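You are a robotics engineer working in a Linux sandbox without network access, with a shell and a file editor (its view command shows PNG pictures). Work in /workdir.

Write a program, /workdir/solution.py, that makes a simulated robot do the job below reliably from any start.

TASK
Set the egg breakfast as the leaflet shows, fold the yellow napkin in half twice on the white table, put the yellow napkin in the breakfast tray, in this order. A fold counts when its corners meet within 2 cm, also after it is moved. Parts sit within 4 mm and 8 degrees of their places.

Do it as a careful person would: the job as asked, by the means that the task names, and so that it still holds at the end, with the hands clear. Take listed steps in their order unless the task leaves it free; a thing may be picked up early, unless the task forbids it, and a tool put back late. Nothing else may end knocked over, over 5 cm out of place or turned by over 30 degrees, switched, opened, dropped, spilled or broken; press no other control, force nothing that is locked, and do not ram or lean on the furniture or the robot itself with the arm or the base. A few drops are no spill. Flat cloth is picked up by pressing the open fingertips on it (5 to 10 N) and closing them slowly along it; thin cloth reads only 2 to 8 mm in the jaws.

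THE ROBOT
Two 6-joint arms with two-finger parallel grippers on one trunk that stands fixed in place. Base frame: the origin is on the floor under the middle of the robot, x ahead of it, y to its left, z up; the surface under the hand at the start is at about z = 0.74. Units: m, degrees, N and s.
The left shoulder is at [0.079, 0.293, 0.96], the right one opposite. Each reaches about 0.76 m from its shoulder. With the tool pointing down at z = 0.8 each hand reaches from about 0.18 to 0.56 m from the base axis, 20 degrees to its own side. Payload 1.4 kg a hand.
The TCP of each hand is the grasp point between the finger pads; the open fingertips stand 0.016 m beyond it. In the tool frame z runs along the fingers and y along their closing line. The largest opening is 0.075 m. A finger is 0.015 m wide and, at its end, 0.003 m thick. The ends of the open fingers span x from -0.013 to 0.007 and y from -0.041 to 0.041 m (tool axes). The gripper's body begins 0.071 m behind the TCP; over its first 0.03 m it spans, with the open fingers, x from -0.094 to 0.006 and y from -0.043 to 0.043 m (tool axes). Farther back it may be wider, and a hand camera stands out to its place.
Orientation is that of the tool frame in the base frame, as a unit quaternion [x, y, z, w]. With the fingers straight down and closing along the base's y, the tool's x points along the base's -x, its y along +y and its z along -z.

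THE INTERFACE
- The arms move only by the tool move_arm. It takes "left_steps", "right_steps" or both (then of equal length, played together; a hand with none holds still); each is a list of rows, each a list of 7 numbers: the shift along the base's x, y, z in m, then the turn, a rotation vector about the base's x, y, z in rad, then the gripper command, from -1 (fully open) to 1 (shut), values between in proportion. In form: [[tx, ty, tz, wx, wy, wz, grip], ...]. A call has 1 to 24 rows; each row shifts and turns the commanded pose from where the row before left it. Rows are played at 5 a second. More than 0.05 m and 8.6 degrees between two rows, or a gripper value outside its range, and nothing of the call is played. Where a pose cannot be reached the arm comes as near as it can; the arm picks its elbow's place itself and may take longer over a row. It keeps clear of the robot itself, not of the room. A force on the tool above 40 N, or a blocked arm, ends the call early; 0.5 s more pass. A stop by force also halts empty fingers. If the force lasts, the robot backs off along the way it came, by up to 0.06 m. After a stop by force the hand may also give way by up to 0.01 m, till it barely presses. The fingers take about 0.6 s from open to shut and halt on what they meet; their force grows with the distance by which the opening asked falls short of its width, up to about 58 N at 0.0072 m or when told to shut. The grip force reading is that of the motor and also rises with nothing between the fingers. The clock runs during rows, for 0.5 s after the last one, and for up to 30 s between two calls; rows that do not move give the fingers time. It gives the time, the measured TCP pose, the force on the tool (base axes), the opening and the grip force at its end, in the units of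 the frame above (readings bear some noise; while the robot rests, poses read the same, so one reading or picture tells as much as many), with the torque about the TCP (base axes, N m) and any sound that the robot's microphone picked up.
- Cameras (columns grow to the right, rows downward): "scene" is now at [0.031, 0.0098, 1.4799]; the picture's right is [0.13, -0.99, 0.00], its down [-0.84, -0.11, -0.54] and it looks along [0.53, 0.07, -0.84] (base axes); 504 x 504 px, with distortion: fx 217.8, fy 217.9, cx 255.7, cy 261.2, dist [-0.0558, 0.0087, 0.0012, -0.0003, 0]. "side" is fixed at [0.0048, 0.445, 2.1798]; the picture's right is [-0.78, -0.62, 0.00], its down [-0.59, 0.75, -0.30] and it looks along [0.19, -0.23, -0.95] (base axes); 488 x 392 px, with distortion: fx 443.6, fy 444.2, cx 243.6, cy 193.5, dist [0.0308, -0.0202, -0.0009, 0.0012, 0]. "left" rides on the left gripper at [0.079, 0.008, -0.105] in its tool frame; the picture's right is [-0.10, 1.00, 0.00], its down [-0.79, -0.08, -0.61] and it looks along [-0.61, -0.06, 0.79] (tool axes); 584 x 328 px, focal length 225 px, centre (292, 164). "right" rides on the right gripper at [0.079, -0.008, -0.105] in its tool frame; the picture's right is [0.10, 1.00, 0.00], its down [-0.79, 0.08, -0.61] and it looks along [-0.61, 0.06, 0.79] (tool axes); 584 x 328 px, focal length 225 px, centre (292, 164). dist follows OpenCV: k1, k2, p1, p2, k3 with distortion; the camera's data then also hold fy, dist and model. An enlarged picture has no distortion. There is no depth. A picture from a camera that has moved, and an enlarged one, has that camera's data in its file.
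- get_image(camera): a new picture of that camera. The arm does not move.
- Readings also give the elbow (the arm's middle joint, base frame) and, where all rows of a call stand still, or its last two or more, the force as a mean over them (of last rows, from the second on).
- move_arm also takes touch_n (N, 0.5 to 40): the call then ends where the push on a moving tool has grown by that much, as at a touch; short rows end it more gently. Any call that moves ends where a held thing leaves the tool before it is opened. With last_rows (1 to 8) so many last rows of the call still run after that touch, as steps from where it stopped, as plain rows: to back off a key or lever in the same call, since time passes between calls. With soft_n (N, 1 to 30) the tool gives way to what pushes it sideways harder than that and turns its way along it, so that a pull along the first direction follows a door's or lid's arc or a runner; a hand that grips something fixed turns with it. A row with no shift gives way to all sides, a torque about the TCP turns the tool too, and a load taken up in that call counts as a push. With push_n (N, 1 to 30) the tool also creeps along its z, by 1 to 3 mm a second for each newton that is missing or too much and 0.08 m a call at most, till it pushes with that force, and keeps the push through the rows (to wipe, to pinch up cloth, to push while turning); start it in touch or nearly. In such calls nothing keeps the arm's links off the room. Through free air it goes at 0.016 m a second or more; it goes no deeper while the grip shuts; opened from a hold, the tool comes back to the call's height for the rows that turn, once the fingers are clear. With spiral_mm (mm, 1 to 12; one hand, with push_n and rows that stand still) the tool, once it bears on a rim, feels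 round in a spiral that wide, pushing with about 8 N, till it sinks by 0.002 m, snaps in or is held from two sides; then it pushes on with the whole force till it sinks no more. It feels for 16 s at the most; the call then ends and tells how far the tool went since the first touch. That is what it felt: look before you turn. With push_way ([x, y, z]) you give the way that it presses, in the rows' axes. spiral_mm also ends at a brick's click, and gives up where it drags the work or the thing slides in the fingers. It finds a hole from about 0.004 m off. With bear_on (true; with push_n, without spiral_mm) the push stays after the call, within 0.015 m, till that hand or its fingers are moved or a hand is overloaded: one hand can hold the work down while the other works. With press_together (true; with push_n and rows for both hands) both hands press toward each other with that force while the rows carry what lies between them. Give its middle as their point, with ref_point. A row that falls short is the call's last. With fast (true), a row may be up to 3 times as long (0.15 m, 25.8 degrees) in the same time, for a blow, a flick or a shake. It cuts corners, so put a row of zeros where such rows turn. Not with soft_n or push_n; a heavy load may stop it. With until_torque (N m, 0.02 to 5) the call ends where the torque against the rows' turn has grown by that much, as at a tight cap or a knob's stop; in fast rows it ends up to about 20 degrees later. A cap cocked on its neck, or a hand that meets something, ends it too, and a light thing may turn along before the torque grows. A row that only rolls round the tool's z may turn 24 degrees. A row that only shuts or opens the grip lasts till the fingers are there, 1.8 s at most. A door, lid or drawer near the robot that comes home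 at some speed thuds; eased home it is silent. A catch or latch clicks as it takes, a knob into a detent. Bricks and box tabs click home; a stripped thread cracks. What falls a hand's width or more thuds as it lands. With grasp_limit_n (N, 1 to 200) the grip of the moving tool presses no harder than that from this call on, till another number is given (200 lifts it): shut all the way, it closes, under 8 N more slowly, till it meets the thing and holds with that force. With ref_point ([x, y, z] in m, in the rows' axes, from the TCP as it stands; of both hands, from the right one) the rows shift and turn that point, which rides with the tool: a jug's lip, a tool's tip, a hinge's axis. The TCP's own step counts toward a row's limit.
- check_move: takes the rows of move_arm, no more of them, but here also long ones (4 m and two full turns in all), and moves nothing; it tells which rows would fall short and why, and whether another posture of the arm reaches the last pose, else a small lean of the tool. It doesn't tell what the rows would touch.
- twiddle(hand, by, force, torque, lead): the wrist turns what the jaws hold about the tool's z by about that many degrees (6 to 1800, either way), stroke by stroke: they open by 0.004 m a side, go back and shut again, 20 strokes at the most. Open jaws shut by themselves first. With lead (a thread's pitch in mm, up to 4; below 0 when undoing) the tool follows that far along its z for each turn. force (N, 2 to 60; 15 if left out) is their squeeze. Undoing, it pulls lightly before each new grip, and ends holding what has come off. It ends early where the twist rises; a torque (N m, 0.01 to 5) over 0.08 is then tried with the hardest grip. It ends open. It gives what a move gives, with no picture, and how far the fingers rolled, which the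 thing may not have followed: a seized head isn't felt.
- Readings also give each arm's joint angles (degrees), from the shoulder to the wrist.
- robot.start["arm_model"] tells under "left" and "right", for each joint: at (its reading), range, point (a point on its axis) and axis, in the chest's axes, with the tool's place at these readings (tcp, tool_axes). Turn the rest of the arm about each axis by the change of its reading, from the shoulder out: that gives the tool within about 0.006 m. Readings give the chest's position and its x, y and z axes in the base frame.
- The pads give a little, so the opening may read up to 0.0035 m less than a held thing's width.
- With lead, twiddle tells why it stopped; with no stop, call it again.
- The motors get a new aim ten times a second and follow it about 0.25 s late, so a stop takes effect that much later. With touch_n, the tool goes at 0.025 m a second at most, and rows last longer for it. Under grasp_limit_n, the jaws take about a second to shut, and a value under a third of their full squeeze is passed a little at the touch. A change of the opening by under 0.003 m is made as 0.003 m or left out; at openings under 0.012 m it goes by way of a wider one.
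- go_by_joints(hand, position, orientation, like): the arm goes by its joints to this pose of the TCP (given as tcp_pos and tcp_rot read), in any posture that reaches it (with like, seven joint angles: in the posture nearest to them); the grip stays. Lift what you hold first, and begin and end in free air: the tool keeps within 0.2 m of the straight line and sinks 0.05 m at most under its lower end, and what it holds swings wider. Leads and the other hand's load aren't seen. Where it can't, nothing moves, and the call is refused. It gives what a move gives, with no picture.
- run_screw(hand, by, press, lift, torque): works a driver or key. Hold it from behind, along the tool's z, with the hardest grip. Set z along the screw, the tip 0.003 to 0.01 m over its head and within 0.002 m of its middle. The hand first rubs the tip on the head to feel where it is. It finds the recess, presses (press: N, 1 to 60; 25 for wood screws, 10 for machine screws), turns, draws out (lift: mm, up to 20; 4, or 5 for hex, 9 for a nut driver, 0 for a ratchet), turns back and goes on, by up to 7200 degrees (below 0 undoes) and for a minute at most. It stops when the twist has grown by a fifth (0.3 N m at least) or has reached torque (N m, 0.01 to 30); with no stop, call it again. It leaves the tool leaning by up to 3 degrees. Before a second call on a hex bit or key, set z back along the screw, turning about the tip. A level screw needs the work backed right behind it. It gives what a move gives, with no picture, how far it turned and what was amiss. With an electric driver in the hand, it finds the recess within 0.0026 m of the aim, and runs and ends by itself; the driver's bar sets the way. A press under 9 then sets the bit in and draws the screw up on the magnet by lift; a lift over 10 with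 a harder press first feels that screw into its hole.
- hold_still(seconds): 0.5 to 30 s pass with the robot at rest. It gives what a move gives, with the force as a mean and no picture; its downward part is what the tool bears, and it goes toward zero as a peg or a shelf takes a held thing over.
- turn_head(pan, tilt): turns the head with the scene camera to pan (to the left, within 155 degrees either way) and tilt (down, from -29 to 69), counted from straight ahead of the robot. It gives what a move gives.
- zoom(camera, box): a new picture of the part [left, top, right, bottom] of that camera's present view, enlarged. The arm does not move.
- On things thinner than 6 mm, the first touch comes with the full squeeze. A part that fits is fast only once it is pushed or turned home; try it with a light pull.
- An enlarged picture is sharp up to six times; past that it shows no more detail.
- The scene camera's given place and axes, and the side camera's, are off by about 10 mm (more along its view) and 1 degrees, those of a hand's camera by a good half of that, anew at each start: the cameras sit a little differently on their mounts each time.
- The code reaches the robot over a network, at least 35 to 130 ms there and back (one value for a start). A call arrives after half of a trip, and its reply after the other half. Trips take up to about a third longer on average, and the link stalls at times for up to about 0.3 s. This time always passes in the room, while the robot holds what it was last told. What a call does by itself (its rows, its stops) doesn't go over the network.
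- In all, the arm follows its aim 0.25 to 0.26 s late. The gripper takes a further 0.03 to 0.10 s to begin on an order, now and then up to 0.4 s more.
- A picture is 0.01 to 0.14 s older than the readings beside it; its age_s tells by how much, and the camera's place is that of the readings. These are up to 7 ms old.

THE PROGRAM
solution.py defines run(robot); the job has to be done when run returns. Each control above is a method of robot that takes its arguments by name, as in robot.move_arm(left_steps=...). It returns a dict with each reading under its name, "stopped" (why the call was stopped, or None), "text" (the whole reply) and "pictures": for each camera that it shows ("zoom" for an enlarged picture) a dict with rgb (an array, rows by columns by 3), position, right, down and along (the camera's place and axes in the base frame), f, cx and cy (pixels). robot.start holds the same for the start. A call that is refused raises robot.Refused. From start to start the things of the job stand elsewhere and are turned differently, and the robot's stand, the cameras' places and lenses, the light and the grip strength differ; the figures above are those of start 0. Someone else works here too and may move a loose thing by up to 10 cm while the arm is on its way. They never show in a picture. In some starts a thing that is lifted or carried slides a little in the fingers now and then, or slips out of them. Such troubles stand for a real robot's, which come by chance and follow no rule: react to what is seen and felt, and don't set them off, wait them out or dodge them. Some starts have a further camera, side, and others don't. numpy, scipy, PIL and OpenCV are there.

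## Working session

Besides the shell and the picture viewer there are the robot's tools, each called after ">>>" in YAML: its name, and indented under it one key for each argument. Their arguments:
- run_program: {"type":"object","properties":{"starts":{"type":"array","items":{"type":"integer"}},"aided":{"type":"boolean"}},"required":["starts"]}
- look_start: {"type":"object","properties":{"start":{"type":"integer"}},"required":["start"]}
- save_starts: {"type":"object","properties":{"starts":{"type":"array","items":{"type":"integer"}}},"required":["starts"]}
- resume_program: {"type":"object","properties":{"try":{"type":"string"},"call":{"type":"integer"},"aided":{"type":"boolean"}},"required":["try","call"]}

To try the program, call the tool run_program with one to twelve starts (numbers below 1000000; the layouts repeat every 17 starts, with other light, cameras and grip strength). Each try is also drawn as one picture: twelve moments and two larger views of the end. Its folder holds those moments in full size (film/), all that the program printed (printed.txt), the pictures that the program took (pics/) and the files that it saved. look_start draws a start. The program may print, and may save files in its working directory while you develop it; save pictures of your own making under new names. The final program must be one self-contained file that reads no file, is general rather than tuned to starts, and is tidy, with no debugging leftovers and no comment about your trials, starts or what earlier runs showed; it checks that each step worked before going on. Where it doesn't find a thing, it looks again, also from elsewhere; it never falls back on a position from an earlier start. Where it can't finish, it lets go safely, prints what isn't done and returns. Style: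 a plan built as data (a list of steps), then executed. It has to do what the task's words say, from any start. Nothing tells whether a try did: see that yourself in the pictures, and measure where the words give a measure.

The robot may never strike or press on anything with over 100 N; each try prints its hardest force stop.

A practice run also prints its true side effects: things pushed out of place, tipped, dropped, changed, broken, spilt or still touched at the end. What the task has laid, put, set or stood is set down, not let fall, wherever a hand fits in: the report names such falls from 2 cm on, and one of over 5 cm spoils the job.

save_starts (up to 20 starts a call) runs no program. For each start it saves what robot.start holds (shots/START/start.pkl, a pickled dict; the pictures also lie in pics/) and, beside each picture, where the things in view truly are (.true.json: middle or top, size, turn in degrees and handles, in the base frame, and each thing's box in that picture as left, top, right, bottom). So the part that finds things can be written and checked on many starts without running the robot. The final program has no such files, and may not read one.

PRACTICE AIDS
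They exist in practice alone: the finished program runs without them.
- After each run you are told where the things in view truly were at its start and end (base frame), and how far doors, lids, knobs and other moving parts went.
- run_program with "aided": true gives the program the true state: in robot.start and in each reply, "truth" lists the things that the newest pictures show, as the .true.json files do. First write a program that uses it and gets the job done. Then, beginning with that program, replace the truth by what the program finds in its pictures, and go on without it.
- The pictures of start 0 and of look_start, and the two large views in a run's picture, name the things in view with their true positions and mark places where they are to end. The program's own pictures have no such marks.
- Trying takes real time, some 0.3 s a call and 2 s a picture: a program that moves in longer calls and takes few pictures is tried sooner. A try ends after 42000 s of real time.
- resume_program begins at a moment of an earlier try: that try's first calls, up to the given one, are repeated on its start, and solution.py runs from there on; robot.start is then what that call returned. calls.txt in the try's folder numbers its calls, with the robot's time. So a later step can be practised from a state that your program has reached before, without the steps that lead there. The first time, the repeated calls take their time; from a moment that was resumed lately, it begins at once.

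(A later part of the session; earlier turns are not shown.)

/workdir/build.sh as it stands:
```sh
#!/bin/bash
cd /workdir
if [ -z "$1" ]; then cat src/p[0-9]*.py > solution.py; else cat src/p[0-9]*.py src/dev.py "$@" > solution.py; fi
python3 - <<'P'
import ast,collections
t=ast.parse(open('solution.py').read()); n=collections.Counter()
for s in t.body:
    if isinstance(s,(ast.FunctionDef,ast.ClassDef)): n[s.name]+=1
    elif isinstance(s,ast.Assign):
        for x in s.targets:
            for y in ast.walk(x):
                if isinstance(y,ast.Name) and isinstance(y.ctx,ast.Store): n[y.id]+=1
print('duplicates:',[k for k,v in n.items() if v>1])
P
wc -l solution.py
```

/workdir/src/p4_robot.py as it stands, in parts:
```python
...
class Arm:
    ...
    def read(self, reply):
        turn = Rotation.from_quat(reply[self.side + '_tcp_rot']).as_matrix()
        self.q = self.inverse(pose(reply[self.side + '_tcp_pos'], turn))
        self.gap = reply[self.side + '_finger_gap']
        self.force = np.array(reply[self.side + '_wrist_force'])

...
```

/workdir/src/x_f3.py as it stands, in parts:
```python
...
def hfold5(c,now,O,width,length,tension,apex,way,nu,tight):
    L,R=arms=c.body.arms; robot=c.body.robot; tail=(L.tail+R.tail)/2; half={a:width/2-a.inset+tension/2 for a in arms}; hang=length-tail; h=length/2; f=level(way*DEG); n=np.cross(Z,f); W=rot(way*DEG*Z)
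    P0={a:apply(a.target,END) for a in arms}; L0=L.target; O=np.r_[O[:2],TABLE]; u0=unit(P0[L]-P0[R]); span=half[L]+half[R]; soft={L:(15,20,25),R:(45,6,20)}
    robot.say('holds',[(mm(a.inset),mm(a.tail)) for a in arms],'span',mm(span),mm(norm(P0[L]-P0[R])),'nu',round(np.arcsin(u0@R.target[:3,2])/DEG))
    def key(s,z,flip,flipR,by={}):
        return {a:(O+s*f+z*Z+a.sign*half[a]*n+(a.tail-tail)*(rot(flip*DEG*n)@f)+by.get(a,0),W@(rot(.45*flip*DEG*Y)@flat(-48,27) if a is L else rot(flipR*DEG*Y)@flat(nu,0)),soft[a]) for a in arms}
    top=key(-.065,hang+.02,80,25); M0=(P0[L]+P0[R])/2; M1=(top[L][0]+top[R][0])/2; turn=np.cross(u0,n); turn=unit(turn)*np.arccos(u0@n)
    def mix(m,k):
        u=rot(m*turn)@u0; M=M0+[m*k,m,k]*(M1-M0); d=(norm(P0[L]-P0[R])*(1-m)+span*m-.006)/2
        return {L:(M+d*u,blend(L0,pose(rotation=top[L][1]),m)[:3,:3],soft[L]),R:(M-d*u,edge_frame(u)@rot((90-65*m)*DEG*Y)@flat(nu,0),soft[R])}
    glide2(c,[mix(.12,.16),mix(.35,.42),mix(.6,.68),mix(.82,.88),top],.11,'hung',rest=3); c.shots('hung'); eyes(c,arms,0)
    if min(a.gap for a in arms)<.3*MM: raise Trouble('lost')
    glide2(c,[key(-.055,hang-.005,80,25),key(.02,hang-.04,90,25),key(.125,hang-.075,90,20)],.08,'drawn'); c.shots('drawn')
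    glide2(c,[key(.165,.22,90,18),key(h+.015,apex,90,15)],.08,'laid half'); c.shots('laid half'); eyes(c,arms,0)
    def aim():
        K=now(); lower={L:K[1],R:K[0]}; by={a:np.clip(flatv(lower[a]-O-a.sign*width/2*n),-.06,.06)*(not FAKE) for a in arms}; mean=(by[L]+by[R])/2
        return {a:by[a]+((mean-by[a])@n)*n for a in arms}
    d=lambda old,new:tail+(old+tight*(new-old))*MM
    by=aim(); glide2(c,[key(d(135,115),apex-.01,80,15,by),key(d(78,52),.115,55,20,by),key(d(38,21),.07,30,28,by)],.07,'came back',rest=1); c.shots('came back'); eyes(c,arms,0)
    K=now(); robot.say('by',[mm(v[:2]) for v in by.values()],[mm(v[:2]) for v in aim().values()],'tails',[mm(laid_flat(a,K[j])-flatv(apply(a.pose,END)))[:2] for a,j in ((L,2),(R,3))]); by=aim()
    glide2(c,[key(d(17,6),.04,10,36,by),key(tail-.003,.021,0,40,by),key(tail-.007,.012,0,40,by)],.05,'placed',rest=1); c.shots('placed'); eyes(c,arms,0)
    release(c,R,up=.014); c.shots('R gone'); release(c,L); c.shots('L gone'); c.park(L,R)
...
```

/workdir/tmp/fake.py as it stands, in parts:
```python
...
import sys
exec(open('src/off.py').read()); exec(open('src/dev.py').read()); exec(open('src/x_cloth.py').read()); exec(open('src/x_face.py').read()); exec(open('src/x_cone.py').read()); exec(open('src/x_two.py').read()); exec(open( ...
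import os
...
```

```bash
cd /workdir; python3 - <<'E'
s=open('src/x_f3.py').read()
s=s.replace("top=key(-.065,hang+.02,80,25)","back=.045 if c.left>.44 else .065; top=key(-back,hang+.02,80,25)").replace("key(-.055,hang-.005,80,25),key(.02,","key(.01-back,hang-.005,80,25),key(.085-back,")
open('src/x_f3.py','w').write(s)
E
N=24000 python3 tmp/fake.py src/e20.py 1 | grep -E "variant|Error|Trouble|rim|twirl|hung m|drawn m|laid half m|over bed m|laid m|File" | cut -c1-260; ./build.sh src/x_cloth.py src/x_face.py src/x_cone.py src/x_two.py src/x_fold.py src/x_f2.py src/x_f3.py src/e20.py
```

```text
1 [0 t=0 r=0] variant [0.17 0.13 0.25] apex 0.172 0.175 tight 0.7 1.0 mid 0.055 hp 45 True
[28 t=71 r=10] hung m7 g44 [('z369.4 F0 g2.0', [0, 0, 0], '[l h-15 p45 x[13, -34, 0] m7 g197 c235 a50 J4]'), ('z361.7 F0 g2.0', [0, 0, 0], '[r h8 p6 x[19, 0, 0] m15 g90 c212 a35 J0]')]
[29 t=74 r=12] drawn m7 g91 [('z274.9 F0 g2.0', [0, 0, 0], '[l h-41 p49 x[10, -19, 1] m7 g293 c235 a91 J1]'), ('z270.5 F0 g2.0', [0, 0, 0], '[r h9 p20 x[0, 0, 0] m11 g216 c212 a134 J0]')]
[30 t=77 r=14] laid half m7 g153 [('z182.9 F0 g2.0', [0, 0, 0], '[l h-44 p49 x[9, -17, 1] m9 g311 c207 a142 J1]'), ('z175.2 F0 g2.0', [0, 0, 0], '[r h8 p8 x[7, 0, -1] m7 g153 c132 a170 J0]')]
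[58 t=144 r=28] twirl -110 -80 ['x[0, 0, 0] m44 g173 c95 a480 J0', 'x[0, 0, 0] m43 g167 c95 a480 J0', 'x[0, 0, 0] m45 g194 c95 a480 J0', 'x[0, 0, 0] m43 g203 c95 a480 J0', 'x[0, 0, 0] m37 g198 c95 a480 J0', 'x[0, 0, 0] m30 g193 c95 a480 J0']
[63 t=159 r=28] twirled z24.0 F0 g2.0 [-0.1 -0.   0. ] [-0.  0. -0.]
[78 t=198 r=32] over bed m27 g162 [('z260.4 F0 g2.0', [0, 0, 0], '[l h-21 p41 x[0, 0, 0] m27 g226 c202 a239 J0]')]
[79 t=202 r=33] half laid m27 g89 [('z135.4 F0 g2.0', [0, 0, 0], '[l h-21 p41 x[0, 0, 0] m27 g89 c132 a234 J0]')]
[80 t=205 r=34] laid m15 g12 [('z36.8 F0 g2.0', [0, 0, 0], '[l h-15 p52 x[-11, 0, -1] m17 g12 c23 a279 J0]')]
duplicates: ['free_napkin']
1673 solution.py
```

>>> run_program:
  starts: [34,35,36,37,38,39,40,43,44,47,48,50]
  aided: true

```text
start 34: the program ran to its end; ended at 369 s after 204 calls; force stops 0; side effects: none; picture: runs/023_start34/film.png
truly, at the start (base frame, m): breakfast tray middle [0.46, -0.02, 0.751], turned -96.0 degrees; egg cup middle [0.412, -0.222, 0.765], turned -91.0 degrees; brown boiled egg middle [0.511, -0.377, 0.768], turned -163.0 degrees; egg cup middle [0.43, -0.41, 0.761], turned 118.0 degrees; white boiled egg middle [0.487, -0.223, 0.776], turned -91.0 degrees; salt shaker middle [0.562, -0.225, 0.772], turned -91.0 degrees; pepper shaker middle [0.561, -0.292, 0.772], turned -91.0 degrees; wooden egg spoon middle [0.331, -0.255, 0.756], turned -91.0 degrees; yellow napkin middle [0.44, 0.292, 0.742], its own corners [[0.619, 0.116, 0.74], [0.619, 0.469, 0.74], [0.259, 0.466, 0.74], [0.259, 0.116, 0.74]], 100% lying open; white table top [0.596, -0.19, 0.74], turned 90.0 degrees; breakfast tray top [0.403, -0.014, 0.746], turned -96.0 degrees; egg cup tray middle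 [0.436, -0.257, 0.748], turned -91.0 degrees
truly, at the end (base frame, m): breakfast tray middle [0.461, -0.024, 0.751], turned -95.0 degrees; egg cup middle [0.412, -0.222, 0.765], turned -91.0 degrees; brown boiled egg middle [0.511, -0.377, 0.768], turned -163.0 degrees; egg cup middle [0.43, -0.41, 0.761], turned 118.0 degrees; white boiled egg middle [0.487, -0.223, 0.776], turned -91.0 degrees; salt shaker middle [0.562, -0.225, 0.772], turned -91.0 degrees; pepper shaker middle [0.561, -0.292, 0.772], turned -91.0 degrees; wooden egg spoon middle [0.331, -0.255, 0.756], turned -91.0 degrees; yellow napkin middle [0.399, 0.008, 0.757], its own corners [[0.321, 0.086, 0.746], [0.447, -0.056, 0.747], [0.305, 0.094, 0.765], [0.318, 0.085, 0.754]], 26% lying open; white table top [0.596, -0.19, 0.74], turned 90.0 degrees; breakfast tray top [0.404, -0.019, 0.746], turned -95.0 degrees

start 35: the program ran to its end; ended at 316 s after 174 calls; force stops 0; side effects: none; picture: runs/023_start35/film.png
truly, at the start (base frame, m): breakfast tray middle [0.444, -0.028, 0.751], turned -95.0 degrees; egg cup middle [0.431, -0.229, 0.765], turned -87.0 degrees; brown boiled egg middle [0.509, -0.292, 0.776], turned -87.0 degrees; egg cup middle [0.435, -0.297, 0.765], turned -87.0 degrees; white boiled egg middle [0.424, -0.412, 0.768], turned 34.0 degrees; salt shaker middle [0.58, -0.22, 0.772], turned -87.0 degrees; pepper shaker middle [0.584, -0.288, 0.772], turned -87.0 degrees; wooden egg spoon middle [0.353, -0.268, 0.756], turned -87.0 degrees; yellow napkin middle [0.444, 0.319, 0.742], its own corners [[0.623, 0.143, 0.74], [0.624, 0.496, 0.74], [0.264, 0.494, 0.74], [0.263, 0.144, 0.74]], 100% lying open; white table top [0.596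, -0.19, 0.74], turned 90.0 degrees; breakfast tray top [0.387, -0.024, 0.746], turned -95.0 degrees; egg cup tray middle [0.458, -0.261, 0.748], turned -87.0 degrees
truly, at the end (base frame, m): breakfast tray middle [0.444, -0.028, 0.751], turned -95.0 degrees; egg cup middle [0.431, -0.229, 0.765], turned -87.0 degrees; brown boiled egg middle [0.509, -0.292, 0.776], turned -87.0 degrees; egg cup middle [0.435, -0.297, 0.765], turned -87.0 degrees; white boiled egg middle [0.424, -0.412, 0.768], turned 34.0 degrees; salt shaker middle [0.58, -0.22, 0.772], turned -87.0 degrees; pepper shaker middle [0.584, -0.288, 0.772], turned -87.0 degrees; wooden egg spoon middle [0.353, -0.268, 0.756], turned -87.0 degrees; yellow napkin middle [0.372, -0.001, 0.752], its own corners [[0.299, 0.06, 0.757], [0.311, 0.075, 0.766], [0.298, 0.067, 0.761], [0.294, 0.065, 0.758]], 23% lying open; white table top [0.596, -0.19, 0.74], turned 90.0 degrees; breakfast tray top [0.387, -0.024, 0.746], turned -95.0 degrees

start 36: the program ran to its end; ended at 360 s after 198 calls; force stops 0; side effects: none; picture: runs/023_start36/film.png
truly, at the start (base frame, m): breakfast tray middle [0.522, -0.155, 0.751], turned -84.0 degrees; egg cup middle [0.528, -0.554, 0.761], turned 168.0 degrees; brown boiled egg middle [0.538, -0.445, 0.776], turned -94.0 degrees; egg cup middle [0.465, -0.41, 0.765], turned 130.0 degrees; white boiled egg middle [0.542, -0.377, 0.776], turned -94.0 degrees; salt shaker middle [0.617, -0.382, 0.772], turned -94.0 degrees; pepper shaker middle [0.613, -0.45, 0.772], turned -94.0 degrees; wooden egg spoon middle [0.385, -0.401, 0.756], turned -94.0 degrees; yellow napkin middle [0.515, 0.129, 0.742], its own corners [[0.693,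 -0.049, 0.74], [0.696, 0.305, 0.74], [0.336, 0.304, 0.74], [0.333, -0.045, 0.74]], 100% lying open; white table top [0.646, -0.34, 0.74], turned 90.0 degrees; breakfast tray top [0.465, -0.162, 0.746], turned -84.0 degrees; egg cup tray middle [0.49, -0.407, 0.748], turned -94.0 degrees
truly, at the end (base frame, m): breakfast tray middle [0.52, -0.158, 0.751], turned -84.0 degrees; egg cup middle [0.528, -0.554, 0.761], turned 168.0 degrees; brown boiled egg middle [0.538, -0.445, 0.776], turned -94.0 degrees; egg cup middle [0.465, -0.41, 0.765], turned 130.0 degrees; white boiled egg middle [0.542, -0.377, 0.776], turned -94.0 degrees; salt shaker middle [0.617, -0.382, 0.772], turned -94.0 degrees; pepper shaker middle [0.613, -0.45, 0.772], turned -94.0 degrees; wooden egg spoon middle [0.385, -0.401, 0.756], turned -94.0 degrees; yellow napkin middle [0.456, -0.153, 0.75], its own corners [[0.378, -0.104, 0.746], [0.383, -0.098, 0.76], [0.369, -0.088, 0.752], [0.365, -0.096, 0.75]], 24% lying open; white table top [0.646, -0.34, 0.74], turned 90.0 degrees; breakfast tray top [0.463, -0.164, 0.746], turned -84.0 degrees

start 37: the program ran to its end; ended at 310 s after 170 calls; force stops 0; side effects: none; picture: runs/023_start37/film.png
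truly, at the start (base frame, m): breakfast tray middle [0.502, -0.083, 0.751], turned -82.0 degrees; egg cup middle [0.483, -0.276, 0.765], turned -90.0 degrees; brown boiled egg middle [0.47, -0.344, 0.772], turned -161.0 degrees; egg cup middle [0.489, -0.45, 0.761], turned -88.0 degrees; white boiled egg middle [0.558, -0.276, 0.776], turned -90.0 degrees; salt shaker middle [0.633, -0.276, 0.772], turned -90.0 degrees; pepper shaker middle [0.633, -0.344, 0.772], turned -90.0 degrees; wooden egg spoon middle [0.403, -0.311, 0.756], turned -90.0 degrees; yellow napkin middle [0.484, 0.279, 0.742], its own corners [[0.669, 0.109, 0.74], [0.657, 0.463, 0.74], [0.298, 0.447, 0.74], [0.309, 0.098, 0.74]], 100% lying open; white table top [0.646, -0.24, 0.74], turned 90.0 degrees; breakfast tray top [0.445, -0.091, 0.746], turned -82.0 degrees; egg cup tray middle [0.508, -0.31, 0.748], turned -90.0 degrees
truly, at the end (base frame, m): breakfast tray middle [0.502, -0.083, 0.751], turned -82.0 degrees; egg cup middle [0.483, -0.276, 0.765], turned -90.0 degrees; brown boiled egg middle [0.47, -0.344, 0.772], turned -161.0 degrees; egg cup middle [0.489, -0.45, 0.761], turned -88.0 degrees; white boiled egg middle [0.558, -0.276, 0.776], turned -90.0 degrees; salt shaker middle [0.633, -0.276, 0.772], turned -90.0 degrees; pepper shaker middle [0.633, -0.344, 0.772], turned -90.0 degrees; wooden egg spoon middle [0.403, -0.311, 0.756], turned -90.0 degrees; yellow napkin middle [0.446, -0.091, 0.752], its own corners [[0.355, -0.037, 0.746], [0.356, -0.036, 0.753], [0.355, -0.018, 0.747], [0.352, -0.032, 0.749]], 24% lying open; white table top [0.646, -0.24, 0.74], turned 90.0 degrees; breakfast tray top [0.445, -0.091, 0.746], turned -82.0 degrees

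start 38: the program ran to its end; ended at 278 s after 155 calls; force stops 0; side effects: none; picture: runs/023_start38/film.png
truly, at the start (base frame, m): breakfast tray middle [0.393, -0.063, 0.751], turned -92.0 degrees; egg cup middle [0.384, -0.296, 0.765], turned 29.0 degrees; brown boiled egg middle [0.45, -0.438, 0.768], turned 110.0 degrees; egg cup middle [0.37, -0.423, 0.761], turned -35.0 degrees; white boiled egg middle [0.461, -0.27, 0.776], turned -89.0 degrees; salt shaker middle [0.536, -0.268, 0.772], turned -89.0 degrees; pepper shaker middle [0.537, -0.336, 0.772], turned -89.0 degrees; wooden egg spoon middle [0.306, -0.308, 0.756], turned -89.0 degrees; yellow napkin middle [0.409, 0.259, 0.742], its own corners [[0.607, 0.104, 0.74], [0.567, 0.456, 0.74], [0.21, 0.412, 0.74], [0.249, 0.064, 0.74]], 100% lying open; white table top [0.546, -0.24, 0.74], turned 90.0 degrees; breakfast tray top [0.336, -0.061, 0.746], turned -92.0 degrees; egg cup tray middle [0.411, -0.305, 0.748], turned -89.0 degrees
truly, at the end (base frame, m): breakfast tray middle [0.396, -0.072, 0.751], turned -92.0 degrees; egg cup middle [0.384, -0.296, 0.765], turned 29.0 degrees; brown boiled egg middle [0.45, -0.438, 0.768], turned 110.0 degrees; egg cup middle [0.37, -0.423, 0.761], turned -35.0 degrees; white boiled egg middle [0.461, -0.27, 0.776], turned -89.0 degrees; salt shaker middle [0.536, -0.268, 0.772], turned -89.0 degrees; pepper shaker middle [0.537, -0.336, 0.772], turned -89.0 degrees; wooden egg spoon middle [0.306, -0.308, 0.756], turned -89.0 degrees; yellow napkin middle [0.42, 0.285, 0.744], its own corners [[0.324, 0.318, 0.74], [0.324, 0.328, 0.745], [0.319, 0.335, 0.741], [0.316, 0.32, 0.741]], 25% lying open; white table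 top [0.546, -0.24, 0.74], turned 90.0 degrees; breakfast tray top [0.338, -0.07, 0.746], turned -92.0 degrees

start 39: the program ran to its end; ended at 337 s after 179 calls; force stops 0; side effects: none; picture: runs/023_start39/film.png
truly, at the start (base frame, m): breakfast tray middle [0.479, -0.115, 0.751], turned -90.0 degrees; egg cup middle [0.425, -0.315, 0.765], turned -91.0 degrees; brown boiled egg middle [0.51, -0.504, 0.768], turned 26.0 degrees; egg cup middle [0.423, -0.383, 0.765], turned -91.0 degrees; white boiled egg middle [0.5, -0.317, 0.776], turned -91.0 degrees; salt shaker middle [0.575, -0.319, 0.772], turned -91.0 degrees; pepper shaker middle [0.573, -0.387, 0.772], turned -91.0 degrees; wooden egg spoon middle [0.344, -0.348, 0.756], turned -91.0 degrees; yellow napkin middle [0.443, 0.202, 0.742], its own corners [[0.612, 0.016, 0.74], [0.632, 0.369, 0.74], [0.273, 0.386, 0.74], [0.252, 0.038, 0.74]], 100% lying open; white table top [0.596, -0.29, 0.74], turned 90.0 degrees; breakfast tray top [0.421, -0.115, 0.746], turned -90.0 degrees; egg cup tray middle [0.449, -0.35, 0.748], turned -91.0 degrees
truly, at the end (base frame, m): breakfast tray middle [0.479, -0.115, 0.751], turned -90.0 degrees; egg cup middle [0.425, -0.315, 0.765], turned -91.0 degrees; brown boiled egg middle [0.51, -0.504, 0.768], turned 26.0 degrees; egg cup middle [0.423, -0.383, 0.765], turned -91.0 degrees; white boiled egg middle [0.5, -0.317, 0.776], turned -91.0 degrees; salt shaker middle [0.575, -0.319, 0.772], turned -91.0 degrees; pepper shaker middle [0.573, -0.387, 0.772], turned -91.0 degrees; wooden egg spoon middle [0.344, -0.348, 0.756], turned -91.0 degrees; yellow napkin middle [0.423, -0.092, 0.761], its own corners [[0.327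, -0.031, 0.761], [0.48, -0.158, 0.772], [0.327, -0.029, 0.762], [0.328, -0.026, 0.762]], 26% lying open; white table top [0.596, -0.29, 0.74], turned 90.0 degrees; breakfast tray top [0.421, -0.115, 0.746], turned -90.0 degrees

start 40: the program ran to its end; ended at 279 s after 145 calls; force stops 0; side effects: none; picture: runs/023_start40/film.png
truly, at the start (base frame, m): breakfast tray middle [0.467, -0.162, 0.751], turned -89.0 degrees; egg cup middle [0.482, -0.537, 0.761], turned -26.0 degrees; brown boiled egg middle [0.508, -0.444, 0.776], turned -90.0 degrees; egg cup middle [0.407, -0.39, 0.765], turned 98.0 degrees; white boiled egg middle [0.407, -0.529, 0.768], turned 108.0 degrees; salt shaker middle [0.583, -0.376, 0.772], turned -90.0 degrees; pepper shaker middle [0.583, -0.444, 0.772], turned -90.0 degrees; wooden egg spoon middle [0.353, -0.41, 0.756], turned -90.0 degrees; yellow napkin middle [0.442, 0.173, 0.742], its own corners [[0.633, 0.011, 0.74], [0.608, 0.363, 0.74], [0.25, 0.334, 0.74], [0.274, -0.014, 0.74]], 100% lying open; white table top [0.596, -0.34, 0.74], turned 90.0 degrees; breakfast tray top [0.409, -0.162, 0.746], turned -89.0 degrees; egg cup tray middle [0.458, -0.41, 0.748], turned -90.0 degrees
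truly, at the end (base frame, m): breakfast tray middle [0.467, -0.162, 0.751], turned -89.0 degrees; egg cup middle [0.482, -0.537, 0.761], turned -26.0 degrees; brown boiled egg middle [0.508, -0.444, 0.776], turned -90.0 degrees; egg cup middle [0.407, -0.39, 0.765], turned 98.0 degrees; white boiled egg middle [0.407, -0.529, 0.768], turned 108.0 degrees; salt shaker middle [0.583, -0.376, 0.772], turned -90.0 degrees; pepper shaker middle [0.583, -0.444, 0.772], turned -90.0 degrees; wooden egg spoon middle [0.353, -0.41, 0.756], turned -90.0 degrees; yellow napkin middle [0.445, 0.217, 0.746], its own corners [[0.346, 0.237, 0.74], [0.358, 0.282, 0.74], [0.346, 0.236, 0.741], [0.346, 0.251, 0.74]], 24% lying open; white table top [0.596, -0.34, 0.74], turned 90.0 degrees; breakfast tray top [0.409, -0.162, 0.746], turned -89.0 degrees; egg cup tray middle [0.458, -0.41, 0.748], turned -90.0 degrees

start 43: the program ran to its end; ended at 228 s after 125 calls; force stops 0; side effects: none; picture: runs/023_start43/film.png
truly, at the start (base frame, m): breakfast tray middle [0.526, -0.123, 0.751], turned -92.0 degrees; egg cup middle [0.513, -0.317, 0.765], turned -172.0 degrees; brown boiled egg middle [0.451, -0.481, 0.768], turned -64.0 degrees; egg cup middle [0.496, -0.393, 0.765], turned -89.0 degrees; white boiled egg middle [0.549, -0.484, 0.768], turned -4.0 degrees; salt shaker middle [0.645, -0.323, 0.772], turned -89.0 degrees; pepper shaker middle [0.646, -0.391, 0.772], turned -89.0 degrees; wooden egg spoon middle [0.416, -0.36, 0.756], turned -89.0 degrees; yellow napkin middle [0.529, 0.217, 0.742], its own corners [[0.695, 0.029, 0.74], [0.72, 0.382, 0.74], [0.361, 0.403, 0.74], [0.336, 0.055, 0.74]], 100% lying open; white table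 top [0.646, -0.29, 0.74], turned 90.0 degrees; breakfast tray top [0.469, -0.121, 0.746], turned -92.0 degrees; egg cup tray middle [0.521, -0.359, 0.748], turned -89.0 degrees
truly, at the end (base frame, m): breakfast tray middle [0.526, -0.123, 0.751], turned -92.0 degrees; egg cup middle [0.513, -0.317, 0.765], turned -172.0 degrees; brown boiled egg middle [0.451, -0.481, 0.768], turned -64.0 degrees; egg cup middle [0.496, -0.393, 0.765], turned -89.0 degrees; white boiled egg middle [0.549, -0.484, 0.768], turned -4.0 degrees; salt shaker middle [0.645, -0.323, 0.772], turned -89.0 degrees; pepper shaker middle [0.646, -0.391, 0.772], turned -89.0 degrees; wooden egg spoon middle [0.416, -0.36, 0.756], turned -89.0 degrees; yellow napkin middle [0.432, 0.257, 0.746], its own corners [[0.34, 0.287, 0.74], [0.351, 0.322, 0.746], [0.324, 0.28, 0.745], [0.331, 0.297, 0.742]], 25% lying open; white table top [0.646, -0.29, 0.74], turned 90.0 degrees; breakfast tray top [0.469, -0.121, 0.746], turned -92.0 degrees

start 44: the program ran to its end; ended at 311 s after 159 calls; force stops 0; side effects: none; picture: runs/023_start44/film.png
truly, at the start (base frame, m): breakfast tray middle [0.525, -0.217, 0.751], turned -93.0 degrees; egg cup middle [0.482, -0.416, 0.765], turned -89.0 degrees; brown boiled egg middle [0.56, -0.586, 0.768], turned 35.0 degrees; egg cup middle [0.452, -0.602, 0.761], turned 121.0 degrees; white boiled egg middle [0.512, -0.474, 0.772], turned -4.0 degrees; salt shaker middle [0.632, -0.412, 0.772], turned -89.0 degrees; pepper shaker middle [0.634, -0.48, 0.772], turned -89.0 degrees; wooden egg spoon middle [0.403, -0.453, 0.756], turned -89.0 degrees; yellow napkin middle [0.523, 0.124, 0.742], its own corners [[0.702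, -0.053, 0.74], [0.703, 0.3, 0.74], [0.343, 0.298, 0.74], [0.342, -0.052, 0.74]], 100% lying open; white table top [0.646, -0.39, 0.74], turned 90.0 degrees; breakfast tray top [0.467, -0.214, 0.746], turned -93.0 degrees; egg cup tray middle [0.508, -0.449, 0.748], turned -89.0 degrees
truly, at the end (base frame, m): breakfast tray middle [0.525, -0.217, 0.751], turned -93.0 degrees; egg cup middle [0.482, -0.416, 0.765], turned -89.0 degrees; brown boiled egg middle [0.56, -0.586, 0.768], turned 35.0 degrees; egg cup middle [0.452, -0.602, 0.761], turned 121.0 degrees; white boiled egg middle [0.512, -0.474, 0.772], turned -4.0 degrees; salt shaker middle [0.632, -0.412, 0.772], turned -89.0 degrees; pepper shaker middle [0.634, -0.48, 0.772], turned -89.0 degrees; wooden egg spoon middle [0.403, -0.453, 0.756], turned -89.0 degrees; yellow napkin middle [0.46, -0.205, 0.752], its own corners [[0.392, -0.13, 0.746], [0.39, -0.162, 0.76], [0.363, -0.136, 0.763], [0.388, -0.138, 0.747]], 24% lying open; white table top [0.646, -0.39, 0.74], turned 90.0 degrees; breakfast tray top [0.467, -0.214, 0.746], turned -93.0 degrees

start 47: the program ran to its end; ended at 298 s after 161 calls; force stops 0; side effects: none; picture: runs/023_start47/film.png
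truly, at the start (base frame, m): breakfast tray middle [0.41, -0.108, 0.751], turned 92.0 degrees; egg cup middle [0.356, -0.319, 0.765], turned -115.0 degrees; brown boiled egg middle [0.384, -0.514, 0.768], turned 157.0 degrees; egg cup middle [0.456, -0.465, 0.761], turned 6.0 degrees; white boiled egg middle [0.454, -0.322, 0.776], turned -92.0 degrees; salt shaker middle [0.529, -0.324, 0.772], turned -92.0 degrees; pepper shaker middle [0.527, -0.392, 0.772], turned -92.0 degrees; wooden egg spoon middle [0.298, -0.351, 0.756], turned -92.0 degrees; yellow napkin middle [0.421, 0.199, 0.742], its own corners [[0.6, 0.023, 0.74], [0.601, 0.376, 0.74], [0.24, 0.373, 0.74], [0.24, 0.024, 0.74]], 100% lying open; white table top [0.546, -0.29, 0.74], turned 90.0 degrees; breakfast tray top [0.467, -0.106, 0.746], turned 92.0 degrees; egg cup tray middle [0.403, -0.354, 0.748], turned -92.0 degrees
truly, at the end (base frame, m): breakfast tray middle [0.41, -0.108, 0.751], turned 92.0 degrees; egg cup middle [0.356, -0.319, 0.765], turned -115.0 degrees; brown boiled egg middle [0.384, -0.514, 0.768], turned 157.0 degrees; egg cup middle [0.456, -0.465, 0.761], turned 6.0 degrees; white boiled egg middle [0.454, -0.322, 0.776], turned -92.0 degrees; salt shaker middle [0.529, -0.324, 0.772], turned -92.0 degrees; pepper shaker middle [0.527, -0.392, 0.772], turned -92.0 degrees; wooden egg spoon middle [0.298, -0.351, 0.756], turned -92.0 degrees; yellow napkin middle [0.478, -0.083, 0.752], its own corners [[0.381, -0.023, 0.754], [0.395, -0.023, 0.75], [0.381, -0.044, 0.758], [0.377, -0.023, 0.757]], 23% lying open; white table top [0.546, -0.29, 0.74], turned 90.0 degrees; breakfast tray top [0.467, -0.106, 0.746], turned 92.0 degrees; egg cup tray middle [0.403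, -0.354, 0.748], turned -92.0 degrees

start 48: the program ran to its end; ended at 262 s after 141 calls; force stops 0; side effects: none; picture: runs/023_start48/film.png
truly, at the start (base frame, m): breakfast tray middle [0.477, -0.071, 0.751], turned 92.0 degrees; egg cup middle [0.405, -0.352, 0.765], turned 90.0 degrees; brown boiled egg middle [0.398, -0.307, 0.765], turned 53.0 degrees; egg cup middle [0.5, -0.441, 0.761], turned 12.0 degrees; white boiled egg middle [0.428, -0.456, 0.768], turned -26.0 degrees; salt shaker middle [0.583, -0.276, 0.772], turned -90.0 degrees; pepper shaker middle [0.583, -0.344, 0.772], turned -90.0 degrees; wooden egg spoon middle [0.353, -0.311, 0.756], turned -90.0 degrees; yellow napkin middle [0.471, 0.249, 0.742], its own corners [[0.65, 0.073, 0.74], [0.651, 0.426, 0.74], [0.29, 0.423, 0.74], [0.29, 0.074, 0.74]], 100% lying open; white table top [0.596, -0.24, 0.74], turned 90.0 degrees; breakfast tray top [0.535, -0.069, 0.746], turned 92.0 degrees; egg cup tray middle [0.458, -0.31, 0.748], turned -90.0 degrees
truly, at the end (base frame, m): breakfast tray middle [0.477, -0.071, 0.751], turned 92.0 degrees; egg cup middle [0.405, -0.352, 0.765], turned 90.0 degrees; brown boiled egg middle [0.398, -0.307, 0.765], turned 53.0 degrees; egg cup middle [0.5, -0.441, 0.761], turned 12.0 degrees; white boiled egg middle [0.428, -0.456, 0.768], turned -26.0 degrees; salt shaker middle [0.583, -0.276, 0.772], turned -90.0 degrees; pepper shaker middle [0.583, -0.344, 0.772], turned -90.0 degrees; wooden egg spoon middle [0.353, -0.311, 0.756], turned -90.0 degrees; yellow napkin middle [0.437, 0.311, 0.744], its own corners [[0.315, 0.311, 0.74], [0.356, 0.318, 0.767], [0.365, 0.307, 0.746], [0.357, 0.313, 0.741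]], 25% lying open; white table top [0.596, -0.24, 0.74], turned 90.0 degrees; breakfast tray top [0.535, -0.069, 0.746], turned 92.0 degrees

start 50: the program ran to its end; ended at 248 s after 136 calls; force stops 0; side effects: none; picture: runs/023_start50/film.png
truly, at the start (base frame, m): breakfast tray middle [0.495, -0.242, 0.751], turned -92.0 degrees; egg cup middle [0.439, -0.506, 0.765], turned 89.0 degrees; brown boiled egg middle [0.508, -0.494, 0.776], turned -90.0 degrees; egg cup middle [0.478, -0.614, 0.761], turned 131.0 degrees; white boiled egg middle [0.508, -0.426, 0.776], turned -90.0 degrees; salt shaker middle [0.583, -0.426, 0.772], turned -90.0 degrees; pepper shaker middle [0.583, -0.494, 0.772], turned -90.0 degrees; wooden egg spoon middle [0.353, -0.461, 0.756], turned -90.0 degrees; yellow napkin middle [0.473, 0.112, 0.742], its own corners [[0.623, -0.089, 0.74], [0.678, 0.26, 0.74], [0.321, 0.312, 0.74], [0.267, -0.033, 0.74]], 100% lying open; white table top [0.596, -0.39, 0.74], turned 90.0 degrees; breakfast tray top [0.437, -0.24, 0.746], turned -92.0 degrees; egg cup tray middle [0.458, -0.46, 0.748], turned -90.0 degrees
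truly, at the end (base frame, m): breakfast tray middle [0.495, -0.242, 0.751], turned -92.0 degrees; egg cup middle [0.439, -0.506, 0.765], turned 89.0 degrees; brown boiled egg middle [0.508, -0.494, 0.776], turned -90.0 degrees; egg cup middle [0.478, -0.614, 0.761], turned 131.0 degrees; white boiled egg middle [0.508, -0.426, 0.776], turned -90.0 degrees; salt shaker middle [0.583, -0.426, 0.772], turned -90.0 degrees; pepper shaker middle [0.583, -0.494, 0.772], turned -90.0 degrees; wooden egg spoon middle [0.353, -0.461, 0.756], turned -90.0 degrees; yellow napkin middle [0.442, 0.122, 0.745], its own corners [[0.34, 0.163, 0.74], [0.344, 0.174, 0.743], [0.335, 0.181, 0.74], [0.337, 0.163, 0.741]], 25% lying open; white table top [0.596, -0.39, 0.74], turned 90.0 degrees; breakfast tray top [0.437, -0.24, 0.746], turned -92.0 degrees; egg cup tray middle [0.458, -0.46, 0.748], turned -90.0 degrees
```

```bash
cd /workdir; for s in 35 37 38 39 40 43 44 47 48 50 34 36; do echo "== $s $(head -1 runs/023_start$s/log.txt | cut -d']' -f3-)"; grep -E "holds \[|     (hung|drawn|laid half|came back|placed|FOLD 1) " runs/023_start$s/log.txt | head -7 | sed -E 's/^\[[^]]*\] +//; s/, /,/g' | cut -c1-130; done
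```

```text
== 35  apex 0.172 0.175 tight 0.7 1.0 mid 0.055 hp 45 True
L holds [-21.9  14.3   9.3]
holds [(13.7,23.8),(39.9,20.0)] span 298.4 297.2 nu 0
hung [[375,146,48],[320,491,41],[286,465,378],[326,133,352]]  1.118
drawn [[441,133,0],[395,483,0],[466,482,284],[495,142,265]]  1.024
laid half [[440,131,0],[400,480,0],[536,486,190],[566,145,167]]  0.93
came back [[439,130,0],[400,480,0],[439,475,78],[481,130,61]] 03:[-42,0,-61] 12:[-39,5,-78] 0.818
placed [[442,128,0],[396,479,0],[402,471,16],[455,125,26]] 03:[-13,3,-26] 12:[-6,8,-16] 0.768
== 37  apex 0.172 0.175 tight 1.0 1.0 mid 0.067 hp 45 False
L holds [-18.3  18.6   8.4]
holds [(19.5,19.1),(32.8,20.0)] span 298.9 294.4 nu -5
hung [[370,106,32],[315,455,45],[288,417,386],[319,85,361]]  1.126
drawn [[415,80,0],[377,436,0],[464,436,288],[490,89,267]]  1.028
laid half [[415,79,0],[385,434,0],[535,441,194],[560,93,177]]  0.934
came back [[415,78,0],[386,433,0],[410,431,84],[452,81,83]] 03:[-37,-3,-83] 12:[-24,2,-84] 0.824
placed [[417,78,0],[384,433,0],[379,427,21],[431,81,31]] 03:[-14,-3,-31] 12:[5,6,-21] 0.771
== 38  apex 0.172 0.188 tight 1.3 1.0 mid 0.055 hp 60 False
L holds [-16.4  15.3   8.2]
holds [(15.6,17.5),(39.4,20.0)] span 297.2 293.6 nu -6
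hung [[362,112,32],[309,458,45],[290,418,383],[314,84,345]]  1.123
drawn [[418,92,0],[393,443,0],[473,436,281],[492,93,262]]  1.021
laid half [[419,93,0],[393,442,0],[541,438,187],[563,95,165]]  0.927
came back [[422,94,0],[390,443,0],[418,438,78],[443,91,64]] 03:[-21,3,-64] 12:[-28,5,-78] 0.82
placed [[424,92,4],[390,443,0],[388,435,16],[427,90,9]] 03:[-3,2,-5] 12:[2,8,-16] 0.767
== 39  apex 0.182 0.188 tight 0.7 1.0 mid 0.067 hp 60 False
L holds [-17.5  21.1   6.5]
holds [(20.4,18.7),(29.5,20.0)] span 300.7 292.9 nu -8
hung [[343,66,36],[282,400,44],[281,377,382],[286,41,369]]  1.122
drawn [[405,32,0],[389,387,0],[479,379,281],[478,37,272]]  1.021
laid half [[400,31,0],[390,386,0],[549,378,198],[546,32,189]]  0.938
came back [[402,31,0],[391,386,0],[420,381,82],[436,32,82]] 03:[-34,-1,-82] 12:[-29,5,-82] 0.822
placed [[404,31,0],[387,385,0],[382,379,17],[413,34,27]] 03:[-9,-3,-27] 12:[5,6,-17] 0.767
== 40  apex 0.182 0.175 tight 1.0 1.3 mid 0.055 hp 30 True
L holds [-17.3  16.2   9.9]
holds [(16.6,19.3),(33.5,20.0)] span 300.8 294.3 nu 1
hung [[319,10,37],[321,336,49],[280,317,388],[295,-21,357]]  1.128
drawn [[420,-16,0],[423,336,0],[486,325,291],[487,-21,262]]  1.031
laid half [[410,-19,0],[419,337,0],[553,325,208],[556,-21,179]]  0.948
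came back [[408,-19,0],[418,337,0],[450,327,83],[449,-22,68]] 03:[-41,3,-68] 12:[-32,10,-83] 0.823
placed [[410,-20,0],[415,337,0],[420,328,20],[425,-18,22]] 03:[-15,-2,-22] 12:[-5,9,-20] 0.769
== 43  apex 0.182 0.175 tight 1.3 1.3 mid 0.067 hp 30 False
L holds [-18.2  16.8  12.6]
holds [(15.8,22.6),(34.2,20.0)] span 300.8 297.8 nu -7
hung [[351,62,35],[335,390,49],[282,369,385],[283,30,359]]  1.125
drawn [[402,39,3],[417,388,0],[480,381,288],[477,31,264]]  1.028
laid half [[397,45,5],[410,388,0],[550,380,209],[548,30,182]]  0.949
came back [[404,44,5],[406,389,0],[440,389,81],[422,38,74]] 03:[-18,6,-69] 12:[-34,0,-81] 0.822
placed [[406,43,10],[406,389,0],[413,387,19],[410,36,24]] 03:[-4,7,-14] 12:[-7,2,-19] 0.769
== 44  apex 0.172 0.188 tight 0.7 1.3 mid 0.055 hp 45 False
L holds [-19.2  17.5  11.7]
holds [(17.7,22.2),(43.8,20.0)] span 290.5 293.9 nu 0
hung [[327,-55,30],[319,291,38],[285,278,386],[283,-67,350]]  1.126
drawn [[400,-68,0],[398,286,0],[483,285,289],[472,-63,251]]  1.029
laid half [[402,-68,0],[398,284,0],[555,284,199],[544,-64,160]]  0.939
came back [[399,-69,0],[400,284,0],[431,283,86],[436,-70,71]] 03:[-37,1,-71] 12:[-31,1,-86] 0.826
placed [[393,-68,0],[396,286,0],[397,284,25],[409,-72,29]] 03:[-16,4,-29] 12:[-1,2,-25] 0.772
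== 47  apex 0.172 0.188 tight 1.0 1.3 mid 0.067 hp 45 False
L holds [-17.4  17.6   8.9]
holds [(15.4,21.0),(36.5,20.0)] span 299.1 301.6 nu -13
hung [[335,65,34],[305,386,45],[277,375,380],[287,31,355]]  1.12
drawn [[407,28,0],[416,384,0],[475,383,286],[477,30,264]]  1.026
laid half [[401,30,0],[409,384,0],[547,385,192],[549,30,171]]  0.932
came back [[403,31,0],[410,383,0],[434,386,85],[432,28,76]] 03:[-29,3,-76] 12:[-24,-3,-85] 0.825
placed [[404,29,0],[411,385,0],[404,384,21],[410,27,23]] 03:[-6,2,-23] 12:[7,1,-21] 0.777
== 48  apex 0.172 0.175 tight 1.3 0.7 mid 0.055 hp 60 True
L holds [-21.1  23.2  15.8]
holds [(24.1,25.4),(33.9,20.0)] span 293.1 287.5 nu -1
hung [[373,117,14],[314,455,55],[288,408,377],[315,84,355]]  1.118
drawn [[397,102,0],[415,457,0],[467,423,292],[490,91,266]]  1.032
laid half [[391,100,0],[414,449,0],[530,425,188],[561,93,169]]  0.928
came back [[401,101,0],[403,451,0],[454,432,81],[424,103,66]] 03:[-23,-2,-66] 12:[-51,19,-81] 0.821
placed [[406,97,0],[402,450,0],[419,430,23],[434,127,1]] 03:[-28,-30,-1] 12:[-17,20,-23] 0.777
== 50  apex 0.182 0.175 tight 0.7 0.7 mid 0.067 hp 60 False
L holds [-16.1  22.7  12.5]
holds [(23.3,19.6),(43.1,20.0)] span 284.8 293.0 nu -5
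hung [[332,-51,30],[318,289,42],[286,280,389],[279,-65,356]]  1.129
drawn [[403,-74,0],[400,276,0],[484,284,291],[470,-64,263]]  1.031
laid half [[408,-74,0],[401,276,0],[556,285,206],[543,-64,181]]  0.946
came back [[403,-74,0],[404,274,0],[433,276,85],[431,-69,63]] 03:[-28,-5,-63] 12:[-29,-2,-85] 0.825
placed [[400,-74,0],[403,274,0],[398,275,22],[400,-76,19]] 03:[0,2,-19] 12:[5,-1,-22] 0.772
== 34  apex 0.182 0.188 tight 1.0 0.7 mid 0.055 hp 30 False
L holds [-20.7  17.1   9.4]
holds [(19.0,21.2),(30.3,20.0)] span 302.7 291.9 nu 0
hung [[384,155,35],[290,483,40],[286,468,380],[323,134,355]]  1.12
drawn [[400,144,1],[383,486,0],[464,481,289],[494,143,259]]  1.029
laid half [[413,140,4],[383,482,0],[534,487,207],[565,146,176]]  0.947
came back [[411,139,3],[383,481,0],[410,486,87],[450,135,70]] 03:[-39,4,-67] 12:[-27,-5,-87] 0.827
placed [[414,136,1],[382,481,0],[379,481,21],[427,134,24]] 03:[-13,2,-23] 12:[3,0,-21] 0.768
== 36  apex 0.182 0.188 tight 1.3 0.7 mid 0.067 hp 30 False
L holds [-17.7  17.2   9.9]
holds [(17.4,20.0),(32.4,20.0)] span 301.2 297.6 nu -5
hung [[338,-3,33],[309,344,38],[281,325,383],[286,-14,358]]  1.123
drawn [[410,-25,0],[398,331,0],[482,333,289],[477,-17,263]]  1.029
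laid half [[411,-24,0],[398,329,0],[551,333,207],[546,-19,176]]  0.947
came back [[408,-25,0],[400,328,0],[420,328,86],[435,-28,69]] 03:[-27,3,-69] 12:[-20,0,-86] 0.826
placed [[408,-25,0],[400,328,0],[392,325,23],[417,-32,25]] 03:[-9,7,-25] 12:[8,3,-23] 0.766
```

```bash
cd /workdir; python3 tmp/lab.py 023 0.5 7 "FOLD 1,FOLD 2,turned,lifted,over bed,laid,IN TRAY" 35 37 39 44 47 34 36
```

```text
(no output)
```

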